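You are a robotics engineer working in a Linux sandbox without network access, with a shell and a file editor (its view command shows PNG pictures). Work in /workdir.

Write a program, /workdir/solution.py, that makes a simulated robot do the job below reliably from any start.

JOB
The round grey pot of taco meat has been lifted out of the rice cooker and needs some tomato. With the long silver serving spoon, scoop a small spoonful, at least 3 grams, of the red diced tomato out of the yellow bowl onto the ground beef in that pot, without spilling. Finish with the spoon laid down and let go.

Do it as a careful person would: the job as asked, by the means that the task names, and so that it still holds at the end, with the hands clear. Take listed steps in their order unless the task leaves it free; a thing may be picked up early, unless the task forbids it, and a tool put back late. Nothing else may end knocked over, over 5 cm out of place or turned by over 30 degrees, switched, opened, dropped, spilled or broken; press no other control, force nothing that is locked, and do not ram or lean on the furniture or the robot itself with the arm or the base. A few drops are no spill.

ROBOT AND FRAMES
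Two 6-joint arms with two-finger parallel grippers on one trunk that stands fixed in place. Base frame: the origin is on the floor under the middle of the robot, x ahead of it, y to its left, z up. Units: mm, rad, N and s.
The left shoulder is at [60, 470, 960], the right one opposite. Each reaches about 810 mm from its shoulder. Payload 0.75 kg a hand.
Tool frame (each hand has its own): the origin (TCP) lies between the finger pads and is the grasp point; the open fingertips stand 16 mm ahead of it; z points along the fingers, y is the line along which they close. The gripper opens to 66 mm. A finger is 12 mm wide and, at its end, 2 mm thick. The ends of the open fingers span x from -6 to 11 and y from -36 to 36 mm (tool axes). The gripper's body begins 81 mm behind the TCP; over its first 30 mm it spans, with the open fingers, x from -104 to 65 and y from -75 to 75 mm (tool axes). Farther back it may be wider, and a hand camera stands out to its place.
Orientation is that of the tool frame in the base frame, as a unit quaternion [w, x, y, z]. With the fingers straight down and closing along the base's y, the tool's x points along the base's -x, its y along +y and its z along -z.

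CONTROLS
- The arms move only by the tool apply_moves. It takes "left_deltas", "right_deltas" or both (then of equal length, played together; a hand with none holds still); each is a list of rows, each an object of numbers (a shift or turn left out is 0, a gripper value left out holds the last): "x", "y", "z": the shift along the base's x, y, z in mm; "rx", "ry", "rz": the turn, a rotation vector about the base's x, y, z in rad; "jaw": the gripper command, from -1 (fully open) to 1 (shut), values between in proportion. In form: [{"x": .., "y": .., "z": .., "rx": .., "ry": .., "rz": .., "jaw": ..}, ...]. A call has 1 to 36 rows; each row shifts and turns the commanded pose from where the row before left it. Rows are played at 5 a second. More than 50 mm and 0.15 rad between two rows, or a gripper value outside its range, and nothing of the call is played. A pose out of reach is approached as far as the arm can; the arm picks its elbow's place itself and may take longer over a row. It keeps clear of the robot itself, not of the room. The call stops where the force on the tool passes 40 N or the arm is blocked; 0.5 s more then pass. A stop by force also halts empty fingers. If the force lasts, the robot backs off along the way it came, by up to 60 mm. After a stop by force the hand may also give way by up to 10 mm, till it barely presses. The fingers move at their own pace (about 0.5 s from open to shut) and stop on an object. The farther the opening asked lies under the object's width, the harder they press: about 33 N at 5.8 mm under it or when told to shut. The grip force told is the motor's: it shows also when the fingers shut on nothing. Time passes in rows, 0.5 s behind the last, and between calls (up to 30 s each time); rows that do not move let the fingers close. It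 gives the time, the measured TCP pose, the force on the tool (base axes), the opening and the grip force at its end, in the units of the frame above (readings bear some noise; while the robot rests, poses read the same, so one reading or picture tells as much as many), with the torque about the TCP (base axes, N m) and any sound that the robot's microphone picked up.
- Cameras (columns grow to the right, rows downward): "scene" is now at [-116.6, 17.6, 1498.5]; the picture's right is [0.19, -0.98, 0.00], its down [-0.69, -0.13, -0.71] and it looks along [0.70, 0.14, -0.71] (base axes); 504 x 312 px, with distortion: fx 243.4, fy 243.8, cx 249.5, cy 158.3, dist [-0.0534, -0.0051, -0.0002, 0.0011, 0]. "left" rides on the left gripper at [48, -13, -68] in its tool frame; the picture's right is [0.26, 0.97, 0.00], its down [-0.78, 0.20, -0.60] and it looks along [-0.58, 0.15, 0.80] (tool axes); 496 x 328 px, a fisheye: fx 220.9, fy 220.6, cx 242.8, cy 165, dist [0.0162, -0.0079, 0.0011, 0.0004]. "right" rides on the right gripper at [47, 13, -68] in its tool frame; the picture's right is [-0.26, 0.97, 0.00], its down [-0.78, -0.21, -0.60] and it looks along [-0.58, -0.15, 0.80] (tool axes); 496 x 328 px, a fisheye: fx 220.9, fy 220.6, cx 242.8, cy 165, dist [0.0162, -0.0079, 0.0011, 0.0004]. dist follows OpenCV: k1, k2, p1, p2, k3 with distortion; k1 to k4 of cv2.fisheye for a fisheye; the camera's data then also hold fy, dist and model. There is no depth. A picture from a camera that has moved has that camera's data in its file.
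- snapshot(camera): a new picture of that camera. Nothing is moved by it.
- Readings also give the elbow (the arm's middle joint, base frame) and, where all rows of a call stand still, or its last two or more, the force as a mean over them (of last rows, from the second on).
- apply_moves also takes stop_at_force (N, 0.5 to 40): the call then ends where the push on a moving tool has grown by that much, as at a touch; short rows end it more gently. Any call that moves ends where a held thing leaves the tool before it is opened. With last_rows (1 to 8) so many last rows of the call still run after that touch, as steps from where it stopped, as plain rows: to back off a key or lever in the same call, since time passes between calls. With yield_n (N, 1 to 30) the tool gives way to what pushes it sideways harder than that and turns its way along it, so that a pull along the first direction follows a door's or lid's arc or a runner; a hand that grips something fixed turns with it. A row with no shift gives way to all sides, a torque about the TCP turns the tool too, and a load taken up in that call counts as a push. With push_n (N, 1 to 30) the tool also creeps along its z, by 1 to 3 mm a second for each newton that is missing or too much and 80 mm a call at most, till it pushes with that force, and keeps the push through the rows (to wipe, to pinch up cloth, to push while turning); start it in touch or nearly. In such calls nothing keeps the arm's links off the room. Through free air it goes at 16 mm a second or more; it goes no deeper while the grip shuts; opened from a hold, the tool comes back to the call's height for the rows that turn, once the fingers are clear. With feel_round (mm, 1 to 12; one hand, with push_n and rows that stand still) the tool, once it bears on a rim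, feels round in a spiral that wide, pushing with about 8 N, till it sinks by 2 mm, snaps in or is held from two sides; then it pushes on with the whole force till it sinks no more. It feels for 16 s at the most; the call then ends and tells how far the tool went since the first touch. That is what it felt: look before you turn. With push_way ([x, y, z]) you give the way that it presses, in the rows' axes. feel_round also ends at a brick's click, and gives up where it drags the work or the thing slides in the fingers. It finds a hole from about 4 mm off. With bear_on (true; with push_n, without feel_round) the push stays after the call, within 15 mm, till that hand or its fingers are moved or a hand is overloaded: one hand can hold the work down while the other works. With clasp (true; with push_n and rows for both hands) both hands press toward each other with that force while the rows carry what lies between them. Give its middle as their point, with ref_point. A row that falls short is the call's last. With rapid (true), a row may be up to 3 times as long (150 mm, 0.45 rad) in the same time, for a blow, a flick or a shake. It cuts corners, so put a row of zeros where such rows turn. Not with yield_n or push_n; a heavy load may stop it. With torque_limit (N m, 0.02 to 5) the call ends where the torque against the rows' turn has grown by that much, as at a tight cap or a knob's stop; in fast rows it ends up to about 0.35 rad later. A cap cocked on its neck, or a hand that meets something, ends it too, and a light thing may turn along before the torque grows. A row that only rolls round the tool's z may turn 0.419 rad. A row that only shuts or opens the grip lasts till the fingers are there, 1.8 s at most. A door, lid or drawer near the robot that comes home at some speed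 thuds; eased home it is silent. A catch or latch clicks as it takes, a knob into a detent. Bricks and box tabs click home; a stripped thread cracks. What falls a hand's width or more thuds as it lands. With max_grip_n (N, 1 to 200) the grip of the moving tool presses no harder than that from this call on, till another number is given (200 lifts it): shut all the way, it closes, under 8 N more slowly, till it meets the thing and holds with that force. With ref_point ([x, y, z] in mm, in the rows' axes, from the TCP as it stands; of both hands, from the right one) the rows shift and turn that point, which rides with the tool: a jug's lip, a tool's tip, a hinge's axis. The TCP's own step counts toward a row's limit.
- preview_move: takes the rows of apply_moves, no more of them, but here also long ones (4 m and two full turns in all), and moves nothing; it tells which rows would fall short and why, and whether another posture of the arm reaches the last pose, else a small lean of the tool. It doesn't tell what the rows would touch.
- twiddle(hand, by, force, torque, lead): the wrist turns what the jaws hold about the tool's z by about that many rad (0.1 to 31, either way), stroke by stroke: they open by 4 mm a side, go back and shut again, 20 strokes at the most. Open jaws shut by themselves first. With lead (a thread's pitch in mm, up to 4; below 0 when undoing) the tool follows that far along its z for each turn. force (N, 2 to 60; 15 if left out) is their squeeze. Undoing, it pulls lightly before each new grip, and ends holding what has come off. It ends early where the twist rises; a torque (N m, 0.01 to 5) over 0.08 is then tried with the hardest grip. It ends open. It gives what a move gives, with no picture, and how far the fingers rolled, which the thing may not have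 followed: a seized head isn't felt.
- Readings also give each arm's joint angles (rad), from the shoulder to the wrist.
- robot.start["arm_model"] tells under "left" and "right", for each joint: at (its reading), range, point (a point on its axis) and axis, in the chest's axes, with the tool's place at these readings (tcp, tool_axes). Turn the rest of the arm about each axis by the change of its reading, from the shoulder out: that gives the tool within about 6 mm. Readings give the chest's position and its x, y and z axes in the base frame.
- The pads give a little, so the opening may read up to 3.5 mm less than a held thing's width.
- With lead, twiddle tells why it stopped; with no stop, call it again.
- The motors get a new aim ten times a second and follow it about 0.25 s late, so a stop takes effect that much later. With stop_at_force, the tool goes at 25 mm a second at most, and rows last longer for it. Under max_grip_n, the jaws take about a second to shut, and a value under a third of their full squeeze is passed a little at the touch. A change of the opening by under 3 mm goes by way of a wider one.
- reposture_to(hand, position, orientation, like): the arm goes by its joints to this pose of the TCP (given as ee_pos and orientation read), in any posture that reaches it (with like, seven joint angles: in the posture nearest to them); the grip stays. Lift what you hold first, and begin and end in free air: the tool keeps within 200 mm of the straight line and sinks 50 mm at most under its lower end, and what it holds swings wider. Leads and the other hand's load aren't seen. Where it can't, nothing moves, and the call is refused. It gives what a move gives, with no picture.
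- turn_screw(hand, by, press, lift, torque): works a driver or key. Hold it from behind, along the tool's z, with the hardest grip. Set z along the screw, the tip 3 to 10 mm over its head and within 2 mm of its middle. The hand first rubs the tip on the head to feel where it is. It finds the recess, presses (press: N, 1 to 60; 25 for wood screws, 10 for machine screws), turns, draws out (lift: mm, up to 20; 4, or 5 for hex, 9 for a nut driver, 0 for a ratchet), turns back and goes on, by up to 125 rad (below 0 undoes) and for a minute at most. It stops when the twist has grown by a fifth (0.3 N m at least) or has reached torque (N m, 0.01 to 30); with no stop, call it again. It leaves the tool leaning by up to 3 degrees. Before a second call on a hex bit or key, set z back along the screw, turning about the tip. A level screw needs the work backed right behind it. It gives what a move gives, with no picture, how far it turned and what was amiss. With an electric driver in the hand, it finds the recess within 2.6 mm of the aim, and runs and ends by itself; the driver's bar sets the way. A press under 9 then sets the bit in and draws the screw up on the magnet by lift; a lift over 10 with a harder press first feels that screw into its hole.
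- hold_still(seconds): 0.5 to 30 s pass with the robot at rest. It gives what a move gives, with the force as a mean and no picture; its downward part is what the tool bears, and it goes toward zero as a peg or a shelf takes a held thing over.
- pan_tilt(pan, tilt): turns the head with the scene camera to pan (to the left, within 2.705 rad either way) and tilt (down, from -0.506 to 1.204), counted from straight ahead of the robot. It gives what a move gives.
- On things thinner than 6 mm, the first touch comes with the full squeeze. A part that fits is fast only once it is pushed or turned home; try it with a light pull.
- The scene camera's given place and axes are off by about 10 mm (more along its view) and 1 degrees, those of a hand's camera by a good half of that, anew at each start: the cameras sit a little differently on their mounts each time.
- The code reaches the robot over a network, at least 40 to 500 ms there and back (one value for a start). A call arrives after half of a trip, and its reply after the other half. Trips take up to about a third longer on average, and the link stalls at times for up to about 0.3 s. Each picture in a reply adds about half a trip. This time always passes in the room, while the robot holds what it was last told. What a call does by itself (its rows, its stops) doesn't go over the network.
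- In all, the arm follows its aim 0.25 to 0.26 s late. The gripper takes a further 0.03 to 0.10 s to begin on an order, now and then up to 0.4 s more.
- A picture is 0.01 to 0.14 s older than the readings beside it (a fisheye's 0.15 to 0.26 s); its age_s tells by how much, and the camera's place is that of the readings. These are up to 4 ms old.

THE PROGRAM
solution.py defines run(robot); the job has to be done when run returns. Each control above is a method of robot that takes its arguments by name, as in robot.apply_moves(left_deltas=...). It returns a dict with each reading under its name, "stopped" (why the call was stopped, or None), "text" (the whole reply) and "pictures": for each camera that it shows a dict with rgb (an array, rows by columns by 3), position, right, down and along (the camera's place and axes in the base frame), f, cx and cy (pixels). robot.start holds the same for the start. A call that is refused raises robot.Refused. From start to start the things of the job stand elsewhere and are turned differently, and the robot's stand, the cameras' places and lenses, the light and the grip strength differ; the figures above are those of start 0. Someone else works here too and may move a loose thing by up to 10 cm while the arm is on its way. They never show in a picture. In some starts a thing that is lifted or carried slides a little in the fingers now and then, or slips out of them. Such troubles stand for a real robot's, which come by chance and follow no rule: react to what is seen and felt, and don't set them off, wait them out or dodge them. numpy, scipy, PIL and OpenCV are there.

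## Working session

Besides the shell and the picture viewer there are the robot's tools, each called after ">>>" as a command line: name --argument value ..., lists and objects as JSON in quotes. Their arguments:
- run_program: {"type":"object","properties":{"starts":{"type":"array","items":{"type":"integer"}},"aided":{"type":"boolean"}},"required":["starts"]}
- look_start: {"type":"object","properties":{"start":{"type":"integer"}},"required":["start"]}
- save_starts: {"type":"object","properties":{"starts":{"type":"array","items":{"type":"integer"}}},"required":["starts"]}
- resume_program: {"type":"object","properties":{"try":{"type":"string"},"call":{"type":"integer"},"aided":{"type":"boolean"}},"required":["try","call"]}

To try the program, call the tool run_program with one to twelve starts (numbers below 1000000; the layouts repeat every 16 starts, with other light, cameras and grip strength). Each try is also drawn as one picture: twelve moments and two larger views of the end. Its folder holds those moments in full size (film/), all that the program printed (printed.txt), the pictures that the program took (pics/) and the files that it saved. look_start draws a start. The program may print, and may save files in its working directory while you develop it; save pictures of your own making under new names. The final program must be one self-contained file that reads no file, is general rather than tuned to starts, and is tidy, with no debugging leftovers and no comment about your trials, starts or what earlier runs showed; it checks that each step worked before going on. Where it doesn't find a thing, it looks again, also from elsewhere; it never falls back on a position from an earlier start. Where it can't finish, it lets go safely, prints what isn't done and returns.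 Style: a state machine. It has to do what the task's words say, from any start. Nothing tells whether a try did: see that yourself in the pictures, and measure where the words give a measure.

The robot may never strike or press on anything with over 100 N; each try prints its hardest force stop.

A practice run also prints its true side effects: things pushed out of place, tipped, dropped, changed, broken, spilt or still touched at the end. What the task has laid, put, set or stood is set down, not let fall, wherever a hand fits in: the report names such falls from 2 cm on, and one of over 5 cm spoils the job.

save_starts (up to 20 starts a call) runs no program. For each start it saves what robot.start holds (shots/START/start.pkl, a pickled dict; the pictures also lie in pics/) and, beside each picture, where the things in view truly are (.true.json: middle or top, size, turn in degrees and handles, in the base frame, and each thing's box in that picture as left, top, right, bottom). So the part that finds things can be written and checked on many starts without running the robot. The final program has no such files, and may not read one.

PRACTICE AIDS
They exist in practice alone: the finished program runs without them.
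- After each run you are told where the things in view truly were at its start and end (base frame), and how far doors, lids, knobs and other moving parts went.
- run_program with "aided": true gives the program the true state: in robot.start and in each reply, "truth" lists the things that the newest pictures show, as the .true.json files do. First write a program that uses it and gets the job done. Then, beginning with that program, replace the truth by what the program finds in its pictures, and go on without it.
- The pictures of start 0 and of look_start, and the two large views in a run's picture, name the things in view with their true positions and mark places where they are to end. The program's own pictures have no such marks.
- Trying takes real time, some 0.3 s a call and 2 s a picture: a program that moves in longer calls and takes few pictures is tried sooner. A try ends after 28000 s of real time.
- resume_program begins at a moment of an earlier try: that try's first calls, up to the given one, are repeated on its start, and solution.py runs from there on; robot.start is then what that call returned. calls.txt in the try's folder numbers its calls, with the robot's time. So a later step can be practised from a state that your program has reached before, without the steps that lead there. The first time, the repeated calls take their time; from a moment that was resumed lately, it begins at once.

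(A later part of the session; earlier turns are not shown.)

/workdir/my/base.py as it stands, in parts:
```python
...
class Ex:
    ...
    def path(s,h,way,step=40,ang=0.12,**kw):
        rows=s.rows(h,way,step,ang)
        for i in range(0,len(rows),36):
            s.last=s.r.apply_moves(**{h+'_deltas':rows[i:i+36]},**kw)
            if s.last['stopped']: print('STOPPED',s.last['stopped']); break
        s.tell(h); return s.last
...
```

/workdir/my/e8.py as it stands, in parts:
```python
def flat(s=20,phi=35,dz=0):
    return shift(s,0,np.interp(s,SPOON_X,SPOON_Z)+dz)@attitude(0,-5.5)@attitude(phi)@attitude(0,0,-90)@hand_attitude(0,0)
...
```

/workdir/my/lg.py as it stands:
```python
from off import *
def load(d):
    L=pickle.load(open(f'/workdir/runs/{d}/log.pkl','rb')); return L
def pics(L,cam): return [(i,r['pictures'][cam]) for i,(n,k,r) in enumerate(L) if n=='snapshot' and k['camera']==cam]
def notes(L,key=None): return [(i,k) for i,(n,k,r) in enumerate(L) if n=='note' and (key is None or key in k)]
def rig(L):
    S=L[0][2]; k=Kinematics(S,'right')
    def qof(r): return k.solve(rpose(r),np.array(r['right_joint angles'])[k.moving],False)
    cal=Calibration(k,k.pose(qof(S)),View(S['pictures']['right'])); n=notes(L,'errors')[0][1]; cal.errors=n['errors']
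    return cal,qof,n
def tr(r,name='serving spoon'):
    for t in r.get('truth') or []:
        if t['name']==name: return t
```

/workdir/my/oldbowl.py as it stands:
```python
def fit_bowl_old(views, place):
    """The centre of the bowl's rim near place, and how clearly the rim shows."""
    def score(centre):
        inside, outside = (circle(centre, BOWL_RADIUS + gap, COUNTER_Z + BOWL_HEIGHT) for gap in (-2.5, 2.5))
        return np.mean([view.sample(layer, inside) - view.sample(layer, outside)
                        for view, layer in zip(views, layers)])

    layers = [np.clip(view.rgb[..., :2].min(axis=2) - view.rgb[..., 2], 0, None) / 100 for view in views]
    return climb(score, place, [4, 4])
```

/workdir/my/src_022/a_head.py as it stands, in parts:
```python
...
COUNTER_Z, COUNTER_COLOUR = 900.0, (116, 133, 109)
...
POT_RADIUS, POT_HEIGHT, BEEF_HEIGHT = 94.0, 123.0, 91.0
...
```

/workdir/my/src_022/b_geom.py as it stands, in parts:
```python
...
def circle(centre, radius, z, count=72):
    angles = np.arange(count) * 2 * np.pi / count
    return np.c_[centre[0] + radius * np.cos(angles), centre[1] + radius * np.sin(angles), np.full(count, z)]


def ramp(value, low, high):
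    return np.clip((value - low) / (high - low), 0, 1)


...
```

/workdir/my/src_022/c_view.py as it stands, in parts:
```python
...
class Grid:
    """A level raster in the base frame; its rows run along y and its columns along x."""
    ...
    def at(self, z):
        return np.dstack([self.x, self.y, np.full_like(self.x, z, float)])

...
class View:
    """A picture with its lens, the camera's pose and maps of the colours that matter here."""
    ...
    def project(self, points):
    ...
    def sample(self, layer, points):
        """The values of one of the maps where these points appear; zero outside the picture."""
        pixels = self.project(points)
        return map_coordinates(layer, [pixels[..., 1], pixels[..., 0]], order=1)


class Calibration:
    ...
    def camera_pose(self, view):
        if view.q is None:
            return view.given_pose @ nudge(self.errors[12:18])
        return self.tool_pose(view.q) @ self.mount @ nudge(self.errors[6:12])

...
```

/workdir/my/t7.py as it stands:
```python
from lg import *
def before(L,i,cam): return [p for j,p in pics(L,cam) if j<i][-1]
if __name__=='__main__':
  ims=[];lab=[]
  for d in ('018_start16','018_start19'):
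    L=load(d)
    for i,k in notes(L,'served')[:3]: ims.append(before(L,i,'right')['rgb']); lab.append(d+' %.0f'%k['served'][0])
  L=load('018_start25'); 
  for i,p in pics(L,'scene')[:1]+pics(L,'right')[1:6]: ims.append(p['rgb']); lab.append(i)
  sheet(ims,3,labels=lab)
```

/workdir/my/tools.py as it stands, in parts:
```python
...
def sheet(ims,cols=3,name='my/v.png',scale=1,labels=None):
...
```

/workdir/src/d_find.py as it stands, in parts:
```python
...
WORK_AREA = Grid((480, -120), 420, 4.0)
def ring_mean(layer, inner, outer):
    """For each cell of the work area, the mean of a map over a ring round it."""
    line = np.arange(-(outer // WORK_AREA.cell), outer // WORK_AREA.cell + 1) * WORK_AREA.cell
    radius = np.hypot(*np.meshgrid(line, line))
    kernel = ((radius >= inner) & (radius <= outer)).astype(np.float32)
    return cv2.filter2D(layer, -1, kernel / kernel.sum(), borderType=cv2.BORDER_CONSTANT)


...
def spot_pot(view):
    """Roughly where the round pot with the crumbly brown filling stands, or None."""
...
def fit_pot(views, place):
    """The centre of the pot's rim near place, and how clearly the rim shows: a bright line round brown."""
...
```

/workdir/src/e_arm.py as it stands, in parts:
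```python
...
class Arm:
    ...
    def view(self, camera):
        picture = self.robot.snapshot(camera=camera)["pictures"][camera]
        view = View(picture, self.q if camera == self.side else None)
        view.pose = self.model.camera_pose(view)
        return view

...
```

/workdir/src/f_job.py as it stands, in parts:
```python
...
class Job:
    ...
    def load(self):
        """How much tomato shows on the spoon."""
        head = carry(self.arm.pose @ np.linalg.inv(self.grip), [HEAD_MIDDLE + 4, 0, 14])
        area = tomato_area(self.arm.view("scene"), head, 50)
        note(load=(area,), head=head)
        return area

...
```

>>> run_program --starts '[17,18,20,21,22,23,24,26]' --aided true

```text
start 17: the program ran to its end; ended at 145 s after 77 calls; force stops 0; side effects: none; picture: runs/023_start17/film.png
truly, at the start (base frame, mm): serving spoon middle [340.0, -143.0, 910.0], turned 0.0 degrees; tomato bowl middle [520.0, -180.0, 926.0], turned -90.0 degrees; inner pot middle [501.0, 8.0, 962.0], turned -89.0 degrees; small bowl middle [570.0, 445.0, 920.0], turned -90.0 degrees; taco shell middle [602.0, 573.0, 932.0], turned 4.0 degrees; taco shell middle [602.0, 645.0, 932.0], turned 1.0 degrees; taco platter middle [602.0, 645.0, 907.0], turned -89.0 degrees; taco shell middle [602.0, 717.0, 932.0], turned -2.0 degrees; utensil drawer middle [446.0, 406.0, 742.0], slid to 0.0 (shut 0.0, open 340.0); measuring jug middle [772.0, 491.0, 973.0], turned 110.0 degrees; cook button middle [710.0, -121.0, 963.0], slid to -0.0 (shut 0.0, open 2.0); linen drawer middle [446.0, -16.0, 742.0], slid to 0.0 (shut 0.0, open 340.0); lid release button middle [685.0, 30.0, 1028.0], slid to -0.0 (shut 0.0, open 4.0); potato wedge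 bag middle [708.0, 221.0, 920.0]; cheese bowl middle [760.0, 640.0, 926.0], turned -90.0 degrees
truly, at the end (base frame, mm): serving spoon middle [327.0, -118.0, 909.0], turned 1.0 degrees; tomato bowl middle [519.0, -182.0, 926.0], turned -88.0 degrees; inner pot middle [501.0, 8.0, 962.0], turned -89.0 degrees; black air fryer plug middle [540.0, -638.0, 1062.0], turned 180.0 degrees; small bowl middle [570.0, 445.0, 920.0], turned -90.0 degrees; cooking spoon middle [655.0, -365.0, 915.0], turned 68.0 degrees; taco shell middle [602.0, 573.0, 932.0], turned 4.0 degrees; utensil drawer middle [446.0, 406.0, 742.0], slid to 0.0 (shut 0.0, open 340.0); packet drawer middle [446.0, -439.0, 742.0], slid to 0.0 (shut 0.0, open 340.0)
truly, parts that move: utensil drawer slides from 0 (shut) to 340 (open) mm: 0 at the start, 0 to 0 on the way, 0 at the end; cook button slides from 0 (shut) to 2 (open) mm: -0 at the start, -0 to -0 on the way, -0 at the end; linen drawer slides from 0 (shut) to 340 (open) mm: 0 at the start, 0 to 0 on the way, 0 at the end; lid release button slides from 0 (shut) to 4 (open) mm: -0 at the start, -0 to -0 on the way, -0 at the end; packet drawer slides from 0 (shut) to 340 (open) mm: 0 at the start, 0 to 0 on the way, 0 at the end; warm button slides from 0 (shut) to 2 (open) mm: -0 at the start, -0 to -0 on the way, -0 at the end; rice cooker lid turns from 0 (shut) to 91 (open) degrees: 91 at the start, 91 to 91 on the way, 91 at the end; black air fryer heat dial turns from 0 (shut) to 240 (open) degrees: 0 at the start, 0 to 0 on the way, 0 at the end
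survey 0.43 0.49 -2.2 0.50 1.5 | confirm -3.7 1.1 -0.88 -2.2 0.41 | confirm -5.2 1.3 -1.0 -9.4 0.32 | grasp -0.21 0.55 1.1 | tipping 30.0 0.00 | pot 0.00 0.62 | bowl -1.0 1.0 | load 1760 | pot 0.00 0.00 | tipping 65.0 0.00 | pot 1.2 0.00 | load 0.00 | down 1.3 0.99 5.7 | pot 0.00 0.00 | served 1552 | Done: the tomato is on the beef and the spoon lies on the counter.

start 18: the program ran to its end; ended at 777 s after 455 calls; force stops 1, the hardest at 40 N; side effects: none; picture: runs/023_start18/film.png
truly, at the start (base frame, mm): serving spoon middle [390.0, -143.0, 910.0], turned 0.0 degrees; tomato bowl middle [570.0, -180.0, 926.0], turned -90.0 degrees; inner pot middle [545.0, 43.0, 962.0], turned 5.0 degrees; linen drawer middle [496.0, -16.0, 742.0], slid to 0.0 (shut 0.0, open 340.0)
truly, at the end (base frame, mm): serving spoon middle [413.0, -114.0, 911.0], turned -4.0 degrees; tomato bowl middle [565.0, -180.0, 926.0], turned -82.0 degrees; inner pot middle [545.0, 43.0, 962.0], turned 5.0 degrees; linen drawer middle [496.0, -16.0, 742.0], slid to 0.0 (shut 0.0, open 340.0); cook button middle [760.0, -121.0, 963.0], slid to -0.0 (shut 0.0, open 2.0); lid release button middle [735.0, 30.0, 1028.0], slid to -0.0 (shut 0.0, open 4.0); small bowl middle [620.0, 445.0, 920.0], turned -90.0 degrees; cooking spoon middle [705.0, -365.0, 915.0], turned 68.0 degrees; rice cooker middle [830.0, -36.0, 982.0], turned -125.0 degrees; packet drawer middle [496.0, -439.0, 742.0], slid to 0.0 (shut 0.0, open 340.0); taco shell middle [652.0, 573.0, 932.0], turned 4.0 degrees
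truly, parts that move: linen drawer slides from 0 (shut) to 340 (open) mm: 0 at the start, 0 to 0 on the way, 0 at the end; packet drawer slides from 0 (shut) to 340 (open) mm: 0 at the start, 0 to 0 on the way, 0 at the end; lid release button slides from 0 (shut) to 4 (open) mm: -0 at the start, -0 to -0 on the way, -0 at the end; cook button slides from 0 (shut) to 2 (open) mm: -0 at the start, -0 to -0 on the way, -0 at the end; warm button slides from 0 (shut) to 2 (open) mm: -0 at the start, -0 to -0 on the way, -0 at the end; utensil drawer slides from 0 (shut) to 340 (open) mm: 0 at the start, 0 to 0 on the way, 0 at the end; rice cooker lid turns from 0 (shut) to 91 (open) degrees: 91 at the start, 91 to 91 on the way, 91 at the end; black air fryer heat dial turns from 0 (shut) to 240 (open) degrees: 0 at the start, 0 to 0 on the way, 0 at the end
s been moved
survey 0.48 0.48 -1.5 -0.50 12.8 | confirm -2.0 -0.26 0.62 -0.38 0.47 | confirm 18.5 -1.2 -1.5 -7.1 0.39 | grasp -0.53 -0.43 -1.1 | lift: the spoon is not held by the edges of its handle
down 0.20 1.1 4.2 | survey 0.44 0.46 -2.0 0.75 -13.9 | confirm 0.35 0.15 0.75 7.5 0.33 | confirm 0.99 -1.3 1.8 -4.9 0.23 | grasp -0.73 -0.52 -0.32 | tipping 30.0 0.00 | pot -0.62 0.00 | bowl -1.2 1.5 | load 1787 | pot -0.62 0.00 | tipping 65.0 0.00 | pot 291 103 | pot 0.00 -1.2 | carry_to_pot: the spoon can't be brought there
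bowl -1.8 2.2 | tipping 30.0 0.00 | down 1.2 1.6 2.9 | survey 0.46 0.46 -2.0 -0.50 -2.2 | confirm -2.4 -0.13 1.0 0.38 0.42 | confirm 5.4 -0.94 0.00 1.5 0.32 | grasp 0.48 -1.1 0.77 | tipping 30.0 0.00 | pot -0.62 0.00 | bowl -0.75 0.50 | scoop: the spoon is not held by the edges of its handle
down 1.2 0.39 6.6 | lay_down: the right arm stopped: stopped in row 1 (right hand): the force on the tool passed its limit at 40 N (the readings are from after the stop); the commanded pose is now the measured one
survey 0.42 0.46 -2.2 0.50 -14.2 | confirm 0.51 0.58 -0.62 1.5 0.31 | confirm -2.7 -2.0 1.8 -0.75 0.27 | grasp -1.3 -0.94 0.46 | tipping 30.0 0.00 | pot 0.00 -0.62 | bowl -2.0 1.2 | load 857 | pot 0.00 -0.62 | tipping 65.0 0.00 | pot 293 103 | pot 0.00 0.25 | carry_to_pot: the spoon can't be brought there
bowl -0.50 1.2 | tipping 30.0 0.00 | down -0.07 -1.1 2.5 | survey 0.47 0.45 -1.2 -1.0 -3.4 | confirm -0.00 -0.07 -0.25 6.0 0.45 | confirm 5.7 -0.95 -0.12 3.4 0.35 | grasp -0.93 -0.65 -0.83 | tipping 30.0 0.00 | pot -0.25 0.00 | bowl -0.50 0.25 | load 11.0 | tipping 30.0 0.00 | pot -0.25 0.62 | bowl -0.50 -4.0 | tipping 30.0 0.00 | pot 0.00 0.00 | bowl 0.00 0.00 | scoop: the spoon is not held by the edges of its handle
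bowl 0.00 0.00 | tipping 30.0 0.00 | down 1.2 0.77 7.1 | survey 0.42 0.45 -2.2 1.5 -15.0 | confirm 0.25 -1.1 1.0 2.2 0.30 | confirm 0.46 -1.6 0.00 -4.9 0.23 | grasp -0.30 -0.26 0.49 | tipping 30.0 0.00 | pot 0.00 -0.62 | bowl -1.2 2.8 | tipping 30.0 0.00 | pot 0.00 -0.62 | bowl -0.25 -0.25 | load 1937 | pot -0.62 0.00 | tipping 65.0 0.00 | pot 293 103 | pot 0.00 0.00 | carry_to_pot: the spoon can't be brought there
bowl -3.8 1.8 | tipping 30.0 0.00 | down -1.3 0.82 2.5 | survey 0.45 0.45 -1.5 -0.50 1.5 | confirm -2.2 1.8 -1.2 -3.0 0.44 | confirm 14.0 -2.3 -0.25 1.1 0.36 | grasp -0.00 -0.45 0.04 | lift: the spoon is not held by the edges of its handle
down -0.08 2.7 4.9 | Not done: a spoonful of tomato is not seen on the beef.

start 20: the program ran to its end; ended at 273 s after 160 calls; force stops 0; side effects: none; picture: runs/023_start20/film.png
truly, at the start (base frame, mm): serving spoon middle [440.0, -193.0, 910.0], turned 0.0 degrees; tomato bowl middle [620.0, -230.0, 926.0], turned -90.0 degrees; inner pot middle [612.0, 31.0, 962.0], turned 178.0 degrees
truly, at the end (base frame, mm): serving spoon middle [441.0, -171.0, 910.0], turned 1.0 degrees; tomato bowl middle [619.0, -229.0, 926.0], turned -90.0 degrees; inner pot middle [612.0, 31.0, 962.0], turned 178.0 degrees; small bowl middle [670.0, 395.0, 920.0], turned -90.0 degrees
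truly, parts that move: packet drawer slides from 0 (shut) to 340 (open) mm: 0 at the start, 0 to 0 on the way, 0 at the end; linen drawer slides from 0 (shut) to 340 (open) mm: 0 at the start, 0 to 0 on the way, 0 at the end; lid release button slides from 0 (shut) to 4 (open) mm: -0 at the start, -0 to -0 on the way, -0 at the end; rice cooker lid turns from 0 (shut) to 91 (open) degrees: 91 at the start, 91 to 91 on the way, 91 at the end; cook button slides from 0 (shut) to 2 (open) mm: -0 at the start, -0 to -0 on the way, -0 at the end; warm button slides from 0 (shut) to 2 (open) mm: -0 at the start, -0 to -0 on the way, -0 at the end
survey 0.49 0.42 -3.0 0.75 0.75 | confirm -0.98 2.1 -1.5 -2.2 0.40 | confirm 3.5 -0.22 -0.12 -3.4 0.30 | grasp 0.07 0.97 -0.37 | tipping 30.0 0.00 | pot 0.00 0.00 | bowl -2.0 2.0 | load 1314 | pot 0.00 0.00 | tipping 65.0 0.00 | pot -458 195 | pot -3.1 -14.4 | tipping 65.0 0.00 | carry_to_pot: the right arm has no way there
bowl -2.2 -2.5 | tipping 30.0 0.00 | down 1.2 0.09 2.5 | survey 0.41 0.43 -2.0 0.00 -1.1 | confirm -0.99 1.4 -0.88 0.00 0.42 | confirm 6.5 -0.96 0.00 -1.1 0.32 | grasp 0.72 -1.8 3.9 | confirm 0.01 1.3 -1.0 -1.9 0.42 | confirm 12.5 -1.8 -0.38 1.9 0.32 | grasp 0.18 0.53 1.6 | tipping 30.0 0.00 | pot -0.62 3.1 | bowl -1.2 1.0 | load 1218 | pot -0.62 2.8 | tipping 65.0 0.00 | pot 4.0 -1.6 | load 0.00 | down 1.7 -0.27 3.2 | pot 0.00 2.8 | served 1010 | Done: the tomato is on the beef and the spoon lies on the counter.

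start 21: the program ran to its end; ended at 144 s after 74 calls; force stops 0; side effects: none; picture: runs/023_start21/film.png
truly, at the start (base frame, mm): serving spoon middle [440.0, -143.0, 910.0], turned 0.0 degrees; tomato bowl middle [620.0, -180.0, 926.0], turned -90.0 degrees; inner pot middle [612.0, 15.0, 962.0], turned 178.0 degrees
truly, at the end (base frame, mm): serving spoon middle [439.0, -119.0, 910.0], turned 0.0 degrees; tomato bowl middle [620.0, -180.0, 926.0], turned -90.0 degrees; inner pot middle [612.0, 15.0, 962.0], turned 178.0 degrees; small bowl middle [670.0, 445.0, 920.0], turned -90.0 degrees
truly, parts that move: linen drawer slides from 0 (shut) to 340 (open) mm: 0 at the start, 0 to 0 on the way, 0 at the end; packet drawer slides from 0 (shut) to 340 (open) mm: 0 at the start, 0 to 0 on the way, 0 at the end; lid release button slides from 0 (shut) to 4 (open) mm: -0 at the start, -0 to -0 on the way, -0 at the end; rice cooker lid turns from 0 (shut) to 91 (open) degrees: 91 at the start, 91 to 91 on the way, 91 at the end; cook button slides from 0 (shut) to 2 (open) mm: -0 at the start, -0 to -0 on the way, -0 at the end; warm button slides from 0 (shut) to 2 (open) mm: -0 at the start, -0 to -0 on the way, -0 at the end; black air fryer heat dial turns from 0 (shut) to 240 (open) degrees: 0 at the start, 0 to 0 on the way, 0 at the end
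survey 0.46 0.45 -3.2 0.50 -0.38 | confirm -2.7 1.2 -0.75 -3.4 0.42 | confirm 4.0 -0.98 0.75 3.4 0.33 | grasp -0.81 -0.72 -1.6 | tipping 30.0 0.00 | pot 0.00 0.00 | bowl -0.50 0.25 | load 1879 | pot 0.00 0.00 | tipping 65.0 0.00 | pot -0.25 -0.62 | load 0.00 | down -0.99 -0.10 2.2 | pot 0.00 0.00 | served 2089 | Done: the tomato is on the beef and the spoon lies on the counter.

start 22: the program ran to its end; ended at 434 s after 225 calls; force stops 0; side effects: none; picture: runs/023_start22/film.png
truly, at the start (base frame, mm): serving spoon middle [390.0, -193.0, 910.0], turned 0.0 degrees; tomato bowl middle [570.0, -230.0, 926.0], turned -90.0 degrees; inner pot middle [550.0, -30.0, 962.0], turned 172.0 degrees
truly, at the end (base frame, mm): serving spoon middle [392.0, -170.0, 910.0], turned 0.0 degrees; tomato bowl middle [569.0, -229.0, 926.0], turned -89.0 degrees; inner pot middle [550.0, -30.0, 962.0], turned 172.0 degrees; small bowl middle [620.0, 395.0, 920.0], turned -90.0 degrees; black air fryer plug middle [590.0, -688.0, 1062.0], turned 180.0 degrees; taco shell middle [652.0, 523.0, 932.0], turned 4.0 degrees
truly, parts that move: packet drawer slides from 0 (shut) to 340 (open) mm: 0 at the start, 0 to 0 on the way, 0 at the end; linen drawer slides from 0 (shut) to 340 (open) mm: 0 at the start, 0 to 0 on the way, 0 at the end; lid release button slides from 0 (shut) to 4 (open) mm: -0 at the start, -0 to -0 on the way, -0 at the end; cook button slides from 0 (shut) to 2 (open) mm: -0 at the start, -0 to -0 on the way, -0 at the end; warm button slides from 0 (shut) to 2 (open) mm: -0 at the start, -0 to -0 on the way, -0 at the end; black air fryer heat dial turns from 0 (shut) to 240 (open) degrees: 0 at the start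, 0 to 0 on the way, 0 at the end; rice cooker lid turns from 0 (shut) to 91 (open) degrees: 91 at the start, 91 to 91 on the way, 91 at the end; utensil drawer slides from 0 (shut) to 340 (open) mm: 0 at the start, 0 to 0 on the way, 0 at the end
survey 0.39 0.42 -2.2 0.25 1.9 | confirm -3.0 0.46 -0.25 -3.0 0.47 | confirm 2.2 -1.5 0.50 -0.75 0.30 | grasp 0.32 -0.05 0.09 | tipping 30.0 0.00 | pot 0.62 0.00 | bowl -1.0 0.50 | load 1169 | pot 0.62 0.62 | tipping 65.0 0.00 | pot 287 129 | pot 0.62 1.2 | carry_to_pot: the spoon can't be brought there
bowl -1.5 2.5 | tipping 30.0 0.00 | down 0.45 -1.2 1.5 | survey 0.39 0.41 -3.0 -0.25 0.00 | confirm 2.0 1.4 -1.2 -3.0 0.03 | grasp: the spoon has been moved
survey 0.39 0.47 -1.5 -0.50 1.9 | confirm -0.67 -0.96 1.8 14.2 0.49 | confirm 6.0 -0.24 0.00 -2.6 0.37 | grasp -0.54 0.71 -0.13 | lift: the spoon is not held by the edges of its handle
down 0.47 0.23 -1.2 | survey 0.35 0.37 -3.5 0.25 -10.1 | confirm -0.13 1.0 -0.50 -1.1 0.48 | confirm -0.96 -0.75 0.50 -0.38 0.34 | grasp -0.86 0.47 -1.5 | tipping 30.0 0.00 | pot 0.00 0.00 | bowl -2.0 1.0 | load 1321 | pot 0.62 0.00 | tipping 65.0 0.00 | pot 1.9 -1.6 | load 0.00 | down 0.66 -1.2 0.83 | pot 0.00 0.00 | served 1604 | Done: the tomato is on the beef and the spoon lies on the counter.

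start 23: the program ran to its end; ended at 144 s after 73 calls; force stops 0; side effects: none; picture: runs/023_start23/film.png
truly, at the start (base frame, mm): serving spoon middle [340.0, -143.0, 910.0], turned 0.0 degrees; tomato bowl middle [520.0, -180.0, 926.0], turned -90.0 degrees; inner pot middle [506.0, 5.0, 962.0], turned 93.0 degrees; small bowl middle [570.0, 445.0, 920.0], turned -90.0 degrees; taco shell middle [602.0, 573.0, 932.0], turned 4.0 degrees; taco shell middle [602.0, 645.0, 932.0], turned 1.0 degrees; taco platter middle [602.0, 645.0, 907.0], turned -89.0 degrees; taco shell middle [602.0, 717.0, 932.0], turned -2.0 degrees; utensil drawer middle [446.0, 406.0, 742.0], slid to 0.0 (shut 0.0, open 340.0); cooking spoon middle [655.0, -365.0, 915.0], turned 68.0 degrees; measuring jug middle [772.0, 492.0, 973.0], turned 110.0 degrees; black air fryer plug middle [540.0, -638.0, 1062.0], turned -180.0 degrees; packet drawer middle [446.0, -439.0, 742.0], slid to 0.0 (shut 0.0, open 340.0); cook button middle [710.0, -121.0, 963.0], slid to -0.0 (shut 0.0, open 2.0); potato wedge bag middle [708.0, 221.0, 920.0]
truly, at the end (base frame, mm): serving spoon middle [341.0, -118.0, 910.0], turned 0.0 degrees; tomato bowl middle [519.0, -179.0, 926.0], turned -90.0 degrees; inner pot middle [506.0, 5.0, 962.0], turned 93.0 degrees; black air fryer plug middle [540.0, -638.0, 1062.0], turned -180.0 degrees; small bowl middle [570.0, 445.0, 920.0], turned -90.0 degrees; taco shell middle [602.0, 573.0, 932.0], turned 4.0 degrees; cooking spoon middle [655.0, -365.0, 915.0], turned 68.0 degrees; utensil drawer middle [446.0, 406.0, 742.0], slid to 0.0 (shut 0.0, open 340.0); packet drawer middle [446.0, -439.0, 742.0], slid to 0.0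 (shut 0.0, open 340.0)
truly, parts that move: utensil drawer slides from 0 (shut) to 340 (open) mm: 0 at the start, 0 to 0 on the way, 0 at the end; packet drawer slides from 0 (shut) to 340 (open) mm: 0 at the start, 0 to 0 on the way, 0 at the end; cook button slides from 0 (shut) to 2 (open) mm: -0 at the start, -0 to -0 on the way, -0 at the end; linen drawer slides from 0 (shut) to 340 (open) mm: 0 at the start, 0 to 0 on the way, 0 at the end; lid release button slides from 0 (shut) to 4 (open) mm: -0 at the start, -0 to -0 on the way, -0 at the end; warm button slides from 0 (shut) to 2 (open) mm: -0 at the start, -0 to -0 on the way, -0 at the end; rice cooker lid turns from 0 (shut) to 91 (open) degrees: 91 at the start, 91 to 91 on the way, 91 at the end; black air fryer heat dial turns from 0 (shut) to 240 (open) degrees: 0 at the start, 0 to 0 on the way, 0 at the end
survey 0.47 0.49 -1.8 1.5 0.38 | confirm -2.0 0.24 0.00 -4.1 0.38 | confirm 13.8 0.40 -0.25 -6.4 0.29 | grasp -0.77 0.97 0.16 | tipping 30.0 0.00 | pot 0.62 0.62 | bowl -1.5 1.0 | load 2025 | pot 0.62 0.62 | tipping 65.0 0.00 | pot 1.2 0.62 | load 0.00 | down 1.4 0.24 2.6 | pot 0.62 0.62 | served 2010 | Done: the tomato is on the beef and the spoon lies on the counter.

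start 24: the program ran to its end; ended at 139 s after 76 calls; force stops 0; side effects: none; picture: runs/023_start24/film.png
truly, at the start (base frame, mm): serving spoon middle [340.0, -143.0, 910.0], turned 0.0 degrees; tomato bowl middle [520.0, -180.0, 926.0], turned -90.0 degrees; inner pot middle [507.0, 12.0, 962.0], turned 179.0 degrees; small bowl middle [570.0, 445.0, 920.0], turned -90.0 degrees; taco shell middle [602.0, 573.0, 932.0], turned 4.0 degrees; taco shell middle [602.0, 645.0, 932.0], turned 1.0 degrees; taco platter middle [602.0, 645.0, 907.0], turned -89.0 degrees; taco shell middle [602.0, 717.0, 932.0], turned -2.0 degrees; utensil drawer middle [446.0, 406.0, 742.0], slid to 0.0 (shut 0.0, open 340.0); measuring jug middle [772.0, 491.0, 973.0], turned 110.0 degrees; cook button middle [710.0, -121.0, 963.0], slid to -0.0 (shut 0.0, open 2.0); linen drawer middle [446.0, -16.0, 742.0], slid to 0.0 (shut 0.0, open 340.0); lid release button middle [685.0, 30.0, 1028.0], slid to -0.0 (shut 0.0, open 4.0); potato wedge bag middle [708.0, 221.0, 920.0]
truly, at the end (base frame, mm): serving spoon middle [342.0, -120.0, 910.0], turned 0.0 degrees; tomato bowl middle [520.0, -180.0, 926.0], turned -90.0 degrees; inner pot middle [507.0, 12.0, 962.0], turned 179.0 degrees; black air fryer plug middle [540.0, -638.0, 1062.0], turned 180.0 degrees; small bowl middle [570.0, 445.0, 920.0], turned -90.0 degrees; cooking spoon middle [655.0, -365.0, 915.0], turned 68.0 degrees; taco shell middle [602.0, 573.0, 932.0], turned 4.0 degrees; utensil drawer middle [446.0, 406.0, 742.0], slid to 0.0 (shut 0.0, open 340.0); packet drawer middle [446.0, -439.0, 742.0], slid to 0.0 (shut 0.0, open 340.0)
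truly, parts that move: utensil drawer slides from 0 (shut) to 340 (open) mm: 0 at the start, 0 to 0 on the way, 0 at the end; cook button slides from 0 (shut) to 2 (open) mm: -0 at the start, -0 to -0 on the way, -0 at the end; linen drawer slides from 0 (shut) to 340 (open) mm: 0 at the start, 0 to 0 on the way, 0 at the end; lid release button slides from 0 (shut) to 4 (open) mm: -0 at the start, -0 to -0 on the way, -0 at the end; packet drawer slides from 0 (shut) to 340 (open) mm: 0 at the start, 0 to 0 on the way, 0 at the end; warm button slides from 0 (shut) to 2 (open) mm: -0 at the start, -0 to -0 on the way, -0 at the end; rice cooker lid turns from 0 (shut) to 91 (open) degrees: 91 at the start, 91 to 91 on the way, 91 at the end; black air fryer heat dial turns from 0 (shut) to 240 (open) degrees: 0 at the start, 0 to 0 on the way, 0 at the end
survey 0.48 0.48 -3.0 0.50 0.38 | confirm -3.5 0.66 -0.62 0.38 0.38 | confirm 18.0 -2.3 0.75 9.0 0.27 | grasp -1.0 1.6 -0.07 | tipping 30.0 0.00 | pot 0.00 0.25 | bowl -1.2 1.2 | load 817 | pot 0.00 0.00 | tipping 65.0 0.00 | pot 1.0 -0.38 | load 0.00 | down 1.4 -0.24 3.3 | pot 0.00 0.25 | served 1142 | Done: the tomato is on the beef and the spoon lies on the counter.

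start 26: the program ran to its end; ended at 652 s after 400 calls; force stops 1, the hardest at 40 N; side effects: none; picture: runs/023_start26/film.png
truly, at the start (base frame, mm): serving spoon middle [390.0, -143.0, 910.0], turned 0.0 degrees; tomato bowl middle [570.0, -180.0, 926.0], turned -90.0 degrees; inner pot middle [564.0, 47.0, 962.0], turned 180.0 degrees; small bowl middle [620.0, 445.0, 920.0], turned -90.0 degrees; taco shell middle [652.0, 573.0, 932.0], turned 4.0 degrees
truly, at the end (base frame, mm): serving spoon middle [327.0, -118.0, 903.0], turned 14.0 degrees; tomato bowl middle [561.0, -197.0, 926.0], turned -82.0 degrees; inner pot middle [564.0, 47.0, 962.0], turned 180.0 degrees; linen drawer middle [496.0, -16.0, 742.0], slid to 0.0 (shut 0.0, open 340.0); small bowl middle [620.0, 445.0, 920.0], turned -90.0 degrees; packet drawer middle [496.0, -439.0, 742.0], slid to 0.0 (shut 0.0, open 340.0)
truly, parts that move: utensil drawer slides from 0 (shut) to 340 (open) mm: 0 at the start, 0 to 0 on the way, 0 at the end; packet drawer slides from 0 (shut) to 340 (open) mm: 0 at the start, 0 to 0 on the way, 0 at the end; linen drawer slides from 0 (shut) to 340 (open) mm: 0 at the start, 0 to 0 on the way, 0 at the end; warm button slides from 0 (shut) to 2 (open) mm: -0 at the start, -0 to -0 on the way, -0 at the end; lid release button slides from 0 (shut) to 4 (open) mm: -0 at the start, -0 to -0 on the way, -0 at the end; rice cooker lid turns from 0 (shut) to 91 (open) degrees: 91 at the start, 91 to 91 on the way, 91 at the end; black air fryer heat dial turns from 0 (shut) to 240 (open) degrees: 0 at the start, 0 to 0 on the way, 0 at the end; cook button slides from 0 (shut) to 2 (open) mm: -0 at the start, -0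 to -0 on the way, -0 at the end
survey 0.66 0.40 -1.8 0.25 0.75 | confirm -2.0 0.74 -1.0 0.75 0.46 | confirm -12.0 0.23 0.00 -0.38 0.26 | grasp 0.72 -0.93 -0.82 | tipping 30.0 0.00 | pot 1.2 1.5 | bowl -0.50 0.00 | load 711 | pot 0.62 0.00 | carry_to_pot: the spoon can't be brought there
bowl -2.2 -2.2 | tipping 30.0 0.00 | down 1.6 0.20 5.7 | survey 0.46 0.45 -1.0 1.2 1.9 | confirm -2.0 -0.11 -0.12 -3.8 0.44 | confirm -9.0 0.75 -1.2 -3.8 0.30 | grasp -0.83 -0.21 1.2 | tipping 30.0 0.00 | pot 0.00 -0.62 | bowl 0.25 0.25 | load 1473 | pot 0.00 -0.62 | carry_to_pot: the spoon can't be brought there
bowl -1.0 1.0 | tipping 30.0 0.00 | down 0.43 -0.20 4.0 | survey 0.45 0.48 -1.5 1.8 4.1 | confirm -2.0 0.29 0.12 -1.9 0.46 | confirm -13.5 2.4 -1.8 -3.4 0.29 | grasp 0.41 -0.53 0.48 | tipping 30.0 0.00 | pot 0.62 0.00 | bowl 0.00 0.50 | load 1046 | pot 274 101 | carry_to_pot: the spoon can't be brought there
bowl -7.0 -13.5 | tipping 30.0 0.00 | down 1.4 -0.10 6.7 | lay_down: the right arm stopped: stopped in row 1 (right hand): the force on the tool passed its limit at 40 N (the readings are from after the stop); the commanded pose is now the measured one
survey 0.39 0.48 -0.50 1.0 4.9 | confirm -0.75 0.62 -0.38 -4.5 0.45 | confirm 31.0 -1.1 0.00 7.5 0.31 | grasp: the spoon has been moved
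survey 0.41 0.48 -0.75 0.75 5.2 | confirm -3.2 1.6 -1.1 -3.0 0.43 | confirm -2.2 1.5 -1.2 -4.5 0.26 | grasp -0.09 -1.1 0.25 | tipping 30.0 0.00 | pot -273 -102 | bowl 0.25 0.00 | load 148 | pot 273 99.9 | carry_to_pot: the spoon can't be brought there
bowl 0.00 -1.8 | tipping 30.0 0.00 | down 1.7 0.59 6.0 | survey 0.40 0.49 -0.75 0.50 0.75 | confirm 0.01 -0.79 0.50 5.6 0.44 | confirm -2.7 -0.21 0.25 0.00 0.25 | grasp -0.77 -0.12 -0.71 | lift: the right arm stopped: stopped in row 18 (right hand): the held thing left the tool; the commanded pose is now the measured one
survey 0.35 0.27 -0.75 0.25 -0.38 | survey: spoon or bowl is not where it was first seen
survey 0.36 0.27 -0.25 0.50 -2.6 | survey: spoon or bowl is not where it was first seen
Not done: a spoonful of tomato is not seen on the beef.
```

```bash
cd /workdir/my && head -c 900 ../runs/023_start18/printed.txt; echo; cat > t21.py <<'E'
from t7 import *
ims=[];lab=[]
for d in sys.argv[1:]:
    L=load(d); cal,qof,n=rig(L)
    for i,k in [(i,k) for i,k in notes(L,'pot') if np.hypot(*k['pot'])>50][:2]:
        v=View(before(L,i,'scene')); v.pose=cal.camera_pose(v)
        p=spot_pot(v); im=before(L,i,'scene')['rgb'].copy()
        for u in v.project(circle(p,94,1023)): cv2.circle(im,tuple(u.astype(int).tolist()),0,(0,255,255))
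        print(d,i,p,fit_pot([v],p),fit_pot([v],n['p']))
        ims.append(im); lab.append(f'{d} {i}')
sheet(ims[:6],3,labels=lab)
E
python t21.py 023_start18 023_start20 023_start22 023_start26
```

```text
survey 0.47 0.32 -2.0 -0.25 0.38 | confirm -1.00 -3.7 -0.38 1.1 0.03 | grasp: the spoon has been moved
survey 0.48 0.48 -1.5 -0.50 12.8 | confirm -2.0 -0.26 0.62 -0.38 0.47 | confirm 18.5 -1.2 -1.5 -7.1 0.39 | grasp -0.53 -0.43 -1.1 | lift: the spoon is not held by the edges of its handle
down 0.20 1.1 4.2 | survey 0.44 0.46 -2.0 0.75 -13.9 | confirm 0.35 0.15 0.75 7.5 0.33 | confirm 0.99 -1.3 1.8 -4.9 0.23 | grasp -0.73 -0.52 -0.32 | tipping 30.0 0.00 | pot -0.62 0.00 | bowl -1.2 1.5 | load 1787 | pot -0.62 0.00 | tipping 65.0 0.00 | pot 291 103 | pot 0.00 -1.2 | carry_to_pot: the spoon can't be brought there
bowl -1.8 2.2 | tipping 30.0 0.00 | down 1.2 1.6 2.9 | survey 0.46 0.46 -2.0 -0.50 -2.2 | confirm -2.4 -0.13 1.0 0.38 0.42 | confirm 5.4 -0.94 0.00 1.5 0.32 | grasp 0.48 -1.1 0.77 | tipping 30.0 0.00 | pot -0.62 0.00 | bowl -0.75 0.50 | scoop: the spoon is not held by the edges of 
023_start18 152 [832. 148.] (array([838.2, 146.1]), np.float32(0.13163054)) (array([544.9,  42.5]), np.float32(0.28697017))
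023_start18 297 [832. 148.] (array([838.2, 146.1]), np.float32(0.13294706)) (array([544.9,  43.1]), np.float32(0.30762333))
023_start20 70 [160. 220.] (array([153.1, 220. ]), np.float32(0.080856755)) (array([614.5,  23.4]), np.float32(0.1883314))
023_start22 68 [824. 108.] (array([827.8, 105.5]), np.float32(0.11839753)) (array([542.1, -25.5]), np.float32(0.27804214))
023_start26 215 [828. 152.] (array([834.2, 147. ]), np.float32(0.14142665)) (array([834.2, 146.8]), np.float32(0.14129977))
023_start26 324 [564.  44.] (array([561.5,  45.2]), np.float32(0.3144524)) (array([833.6, 145.5]), np.float32(0.13218051))
```

View /workdir/my/v.png

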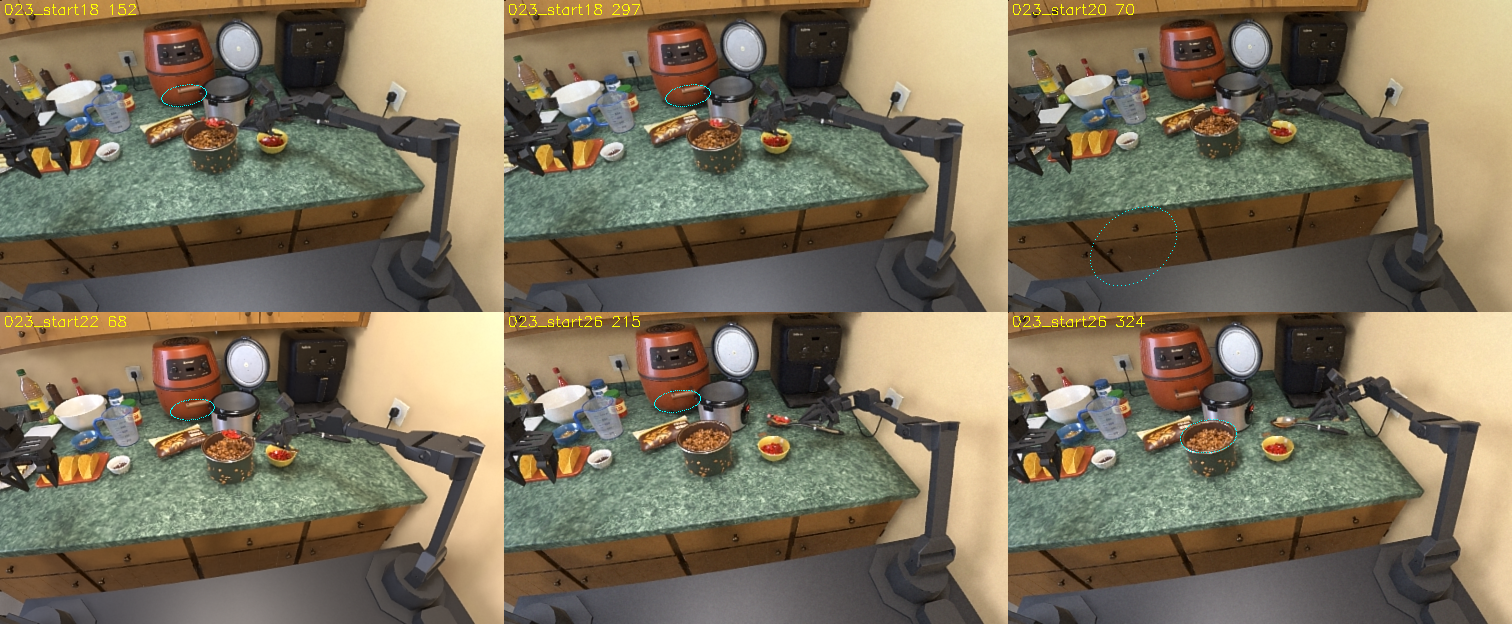

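```bash
cd /workdir/my && cat > mkset.py <<'E'
from t7 import *
S=[]
for d in sorted(os.listdir('/workdir/runs')):
    if d<'018' or not os.path.exists(f'/workdir/runs/{d}/log.pkl'): continue
    L=load(d); T={}
    k=0
    for i,(nm,kw,r) in enumerate(L):
        for t in r.get('truth') or []: T[t['name']]=t
        if nm=='snapshot' and kw['camera']=='scene' and 'inner pot' in T:
            k+=1
            if k<=14: S.append((f'{d}:{i}',r['pictures']['scene'],dict(T)))
pickle.dump(S,open('scenes.pkl','wb')); print(len(S))
E
python mkset.py; cat t12.py; cat > t22.py <<'E'
from t7 import *
S=pickle.load(open('scenes.pkl','rb'))
ims=[]
for nm in ('023_start20:70','023_start26:3','022_start25:4'):
    s=[s for s in S if s[0].startswith(nm.split(':')[0]) and int(s[0].split(':')[1])>=int(nm.split(':')[1])][0]
    v=View(s[1]); logs=np.log(cv2.GaussianBlur(v.rgb,(0,0),0.6)+12); r=logs[...,0]-logs[...,1]; y=logs[...,1]-logs[...,2]
    e=np.sqrt(np.maximum(cv2.cornerMinEigenVal(v.light,3,3),0))
    c=s[2]['inner pot']['centre']; P=Grid(c,50,4.).at(1023)
    print(s[0],[np.percentile(v.sample(l,P),[5,25,50,75,95]).round(3).tolist() for l in (r,y,r-y,e,v.light)])
    ims+=[np.clip(v.rgb,0,255).astype(np.uint8),np.clip(e*5000,0,255).astype(np.uint8),np.clip(v.brown*ramp(e,0.01,0.025)*255,0,255).astype(np.uint8)]
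sheet(ims,3)
E
python t22.py
```

```text
217
from t7 import *
from multiprocessing import Pool
exec(open('oldbowl.py').read())
def views(L,mod=None):
    S=L[0][2]; k=Kinematics(S,'right')
    def qof(r): return k.solve(rpose(r),np.array(r['right_joint angles'])[k.moving],False)
    cal=Calibration(k,k.pose(qof(S)),View(S['pictures']['right'])); V=[]; sc=None
    for n,kw,r in L[1:]:
        if 'right_joint angles' in r and n!='snapshot': q=qof(r)
        if n=='snapshot':
            p=r['pictures'][kw['camera']]
            if mod: p=dict(p,rgb=mod(p['rgb'],kw['camera']))
            if kw['camera']=='scene' and sc is None: sc=View(p)
            if kw['camera']=='right': v=View(p,q); v.pose=cal.camera_pose(v); V.append(v)
            if len(V)==7: break
    return cal,sc,V
def truths(L):
    T={}
    for n,k,r in L[:30][::-1]:
        for t in r.get('truth') or []: T[t['name']]=t
    return T
def one(d):
    L=load(d); cal,sc,V=views(L); T=truths(L); s=spot_spoon(sc); mid=carry(lying(*s),[134,0,0])
    ok=cal.fit([sc]+V,mid); b0=spot_bowl(sc); b,c=fit_bowl(V[2:-1],b0); s,cs=fit_spoon(V[2:],spot_spoon(sc))
    D=lying(*s)@np.linalg.inv(shift(*T['serving spoon']['centre'][:2],900)@attitude(T['serving spoon']['yaw'])@shift(-134))
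    tb=carry(D,T['tomato bowl']['centre'])[:2]; p=fit_pot([sc],spot_pot(sc))[0]
    return f"{d} {ok} bowl {b-tb} {c:.2f} old {fit_bowl_old(V[2:-1],b0)[0]-tb} scene {fit_bowl([sc],b0)[0]-b} old {fit_bowl_old([sc],b0)[0]-b} spoon {cs:.2f} pot {p-carry(D,T['inner pot']['centre'])[:2]} red {tomato_area(sc,[*p,996],70):.0f}"
RUNS=[os.path.basename(d) for d in sorted(glob.glob('/workdir/runs/0*')) if os.path.basename(d)>='008' and os.path.exists(d+'/log.pkl')]
U=list({d.split('_')[1]:d for d in RUNS}.values())
if __name__=='__main__':
    print(os.cpu_count())
    with Pool(4) as P: print(*P.map(one,U),sep='\n')
023_start20:71 [[0.376, 0.424, 0.46, 0.496, 0.558], [0.375, 0.478, 0.553, 0.639, 0.754], [-0.225, -0.144, -0.096, -0.053, 0.024], [0.074, 0.113, 0.138, 0.171, 0.24], [4.075, 4.365, 4.575, 4.728, 4.908]]
023_start26:5 [[0.349, 0.408, 0.442, 0.479, 0.53], [0.376, 0.492, 0.559, 0.636, 0.765], [-0.232, -0.165, -0.12, -0.082, -0.016], [0.066, 0.095, 0.119, 0.145, 0.227], [4.349, 4.569, 4.712, 4.827, 4.944]]
022_start25:5 [[0.326, 0.393, 0.425, 0.462, 0.506], [0.16, 0.352, 0.46, 0.574, 0.69], [-0.198, -0.116, -0.037, 0.046, 0.16], [0.013, 0.038, 0.081, 0.119, 0.166], [4.106, 4.181, 4.451, 4.708, 4.92]]
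```

View /workdir/my/v.png

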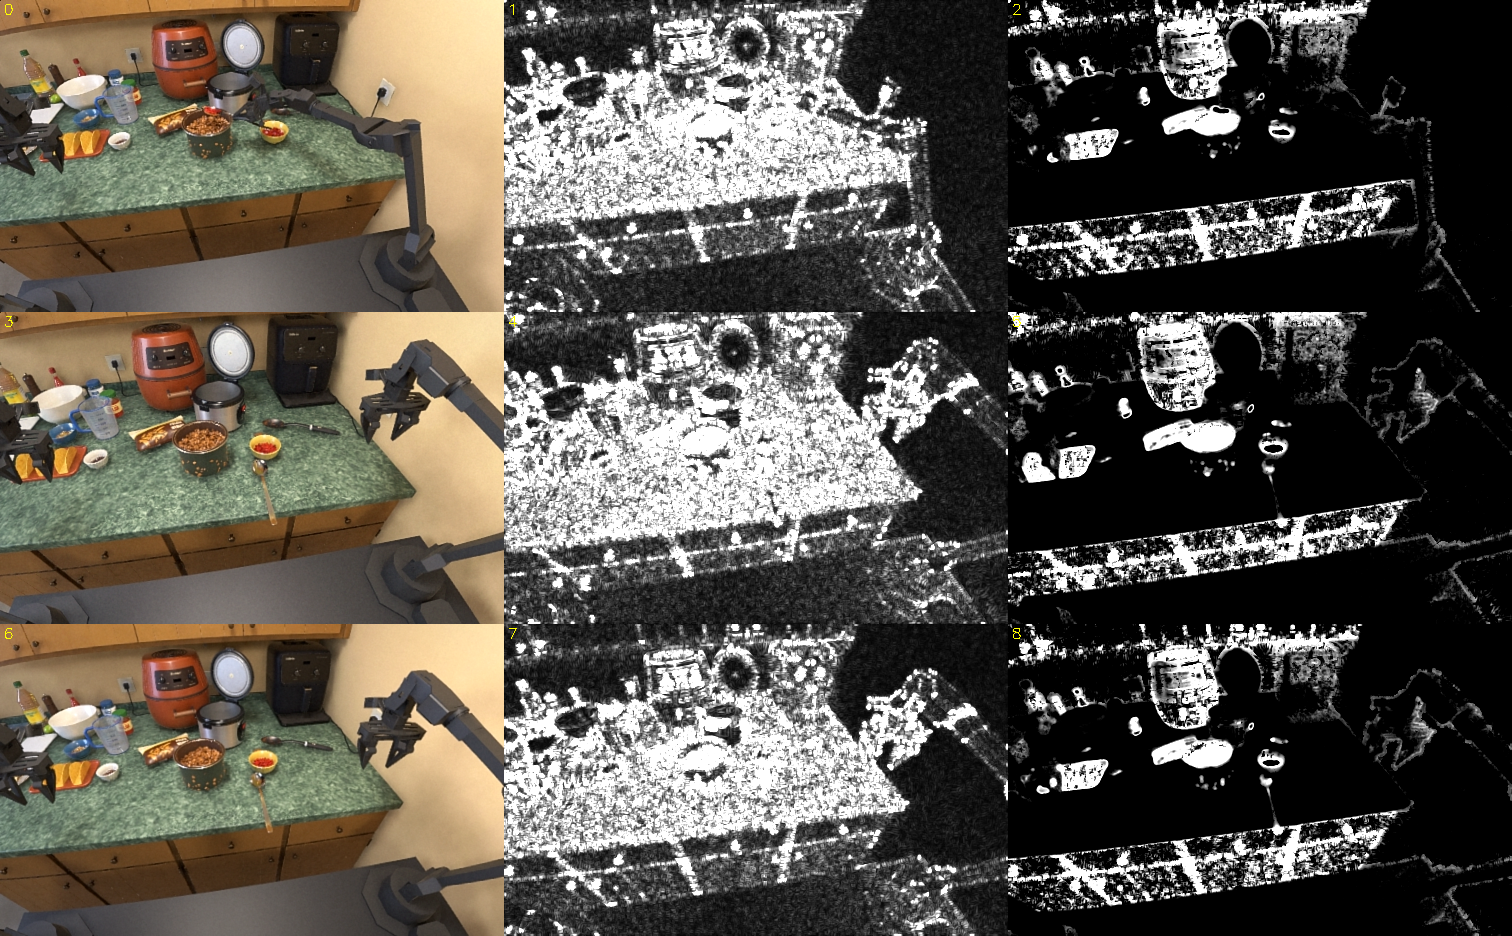

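```bash
cd /workdir/my && cat > t23.py <<'E'
from t7 import *
from multiprocessing import Pool
S=pickle.load(open('scenes.pkl','rb'))
def degrade(rgb,m,seed=0):
    rs=np.random.RandomState(seed); x=rgb.astype(np.float32)
    if m=='blur': x=cv2.GaussianBlur(x,(0,0),1.0)
    if m=='noise': x=x+rs.randn(*x.shape)*7
    if m=='dark': x=x*0.55+rs.randn(*x.shape)*3
    if m=='bright': x=x*1.4
    if m=='cold': x=x*[0.85,1,1.2]
    return np.clip(x,0,255).astype(np.uint8)
def score_map(view):
    plane = WORK_AREA.at(COUNTER_Z + POT_HEIGHT)
    logs=np.log(cv2.GaussianBlur(view.rgb,(0,0),0.6)+12); r=logs[...,0]-logs[...,1]; y=logs[...,1]-logs[...,2]
    grain=np.sqrt(np.abs(cv2.cornerMinEigenVal(view.light,3)))
    g0=np.median(grain[view.counter>0])
    beef=ramp(r,0.15,0.3)*ramp(r,0.7,0.55)*ramp(grain/g0,0.8,1.6)
    brown = view.sample(np.maximum(view.brown,0), plane)
    shape = ring_mean(brown, 0, POT_RADIUS - 6) - ring_mean(brown, POT_RADIUS + 2, POT_RADIUS + 25)
    cr=ring_mean(view.sample(beef,plane),0,70)
    return shape*cr,shape,cr,g0
def one(a):
    s,m=a; v=View(dict(s[1],rgb=degrade(s[1]['rgb'],m))); sc,shape,cr,g0=score_map(v); c=s[2]['inner pot']['centre']
    near=np.hypot(WORK_AREA.x-c[0],WORK_AREA.y-c[1]); k=np.argmax(sc*(near<60)); p=np.array([WORK_AREA.x.flat[k],WORK_AREA.y.flat[k]])
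    far=np.hypot(WORK_AREA.x-p[0],WORK_AREA.y-p[1])>90; j=np.argmax(sc*far)
    return sc.flat[k],sc.flat[j],shape.flat[k],cr.flat[k],g0,fit_pot([v],p)[1],WORK_AREA.x.flat[j]-p[0],WORK_AREA.y.flat[j]-p[1]
if __name__=='__main__':
  np.set_printoptions(precision=2)
  with Pool(4) as P:
    for m in ('none','blur','noise','dark','bright','cold'):
        R=np.array(P.map(one,[(s,m) for s in S])); w=np.argmin(R[:,0]-R[:,1])
        print(m,'true',np.percentile(R[:,0],[0,5,50]),'false',np.percentile(R[:,1],[50,95,100]),'g0',np.percentile(R[:,4],[0,100])*100,'rim',np.percentile(R[:,5],[0,5,50]),'worst',S[w][0],R[w])
E
python t23.py
```

```text
none true [0.32 0.45 0.56] false [0.29 0.39 0.4 ] g0 [3.76 5.73] rim [0.17 0.23 0.3 ] worst 022_start16:87 [  0.32   0.31   0.57   0.56   0.04   0.23  60.   180.  ]
blur true [0.31 0.44 0.55] false [0.31 0.42 0.43] g0 [2.13 2.84] rim [0.14 0.2  0.25] worst 022_start16:87 [  0.31   0.34   0.58   0.55   0.02   0.19  60.   180.  ]
noise true [0.32 0.44 0.55] false [0.29 0.4  0.42] g0 [3.97 5.94] rim [0.15 0.22 0.29] worst 022_start16:87 [  0.32   0.3    0.54   0.58   0.04   0.22  60.   180.  ]
dark true [0.32 0.44 0.56] false [0.3  0.4  0.42] g0 [3.89 5.88] rim [0.16 0.23 0.29] worst 022_start16:87 [  0.32   0.31   0.56   0.58   0.04   0.22  60.   176.  ]
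bright true [0.33 0.4  0.55] false [0.18 0.33 0.34] g0 [3.73 4.99] rim [0.17 0.22 0.3 ] worst 022_start16:87 [  0.33   0.2    0.58   0.57   0.04   0.23  60.   192.  ]
cold true [0.32 0.45 0.56] false [0.29 0.39 0.4 ] g0 [3.77 5.75] rim [0.17 0.23 0.3 ] worst 022_start16:87 [  0.32   0.32   0.57   0.56   0.04   0.23  60.   180.  ]
```

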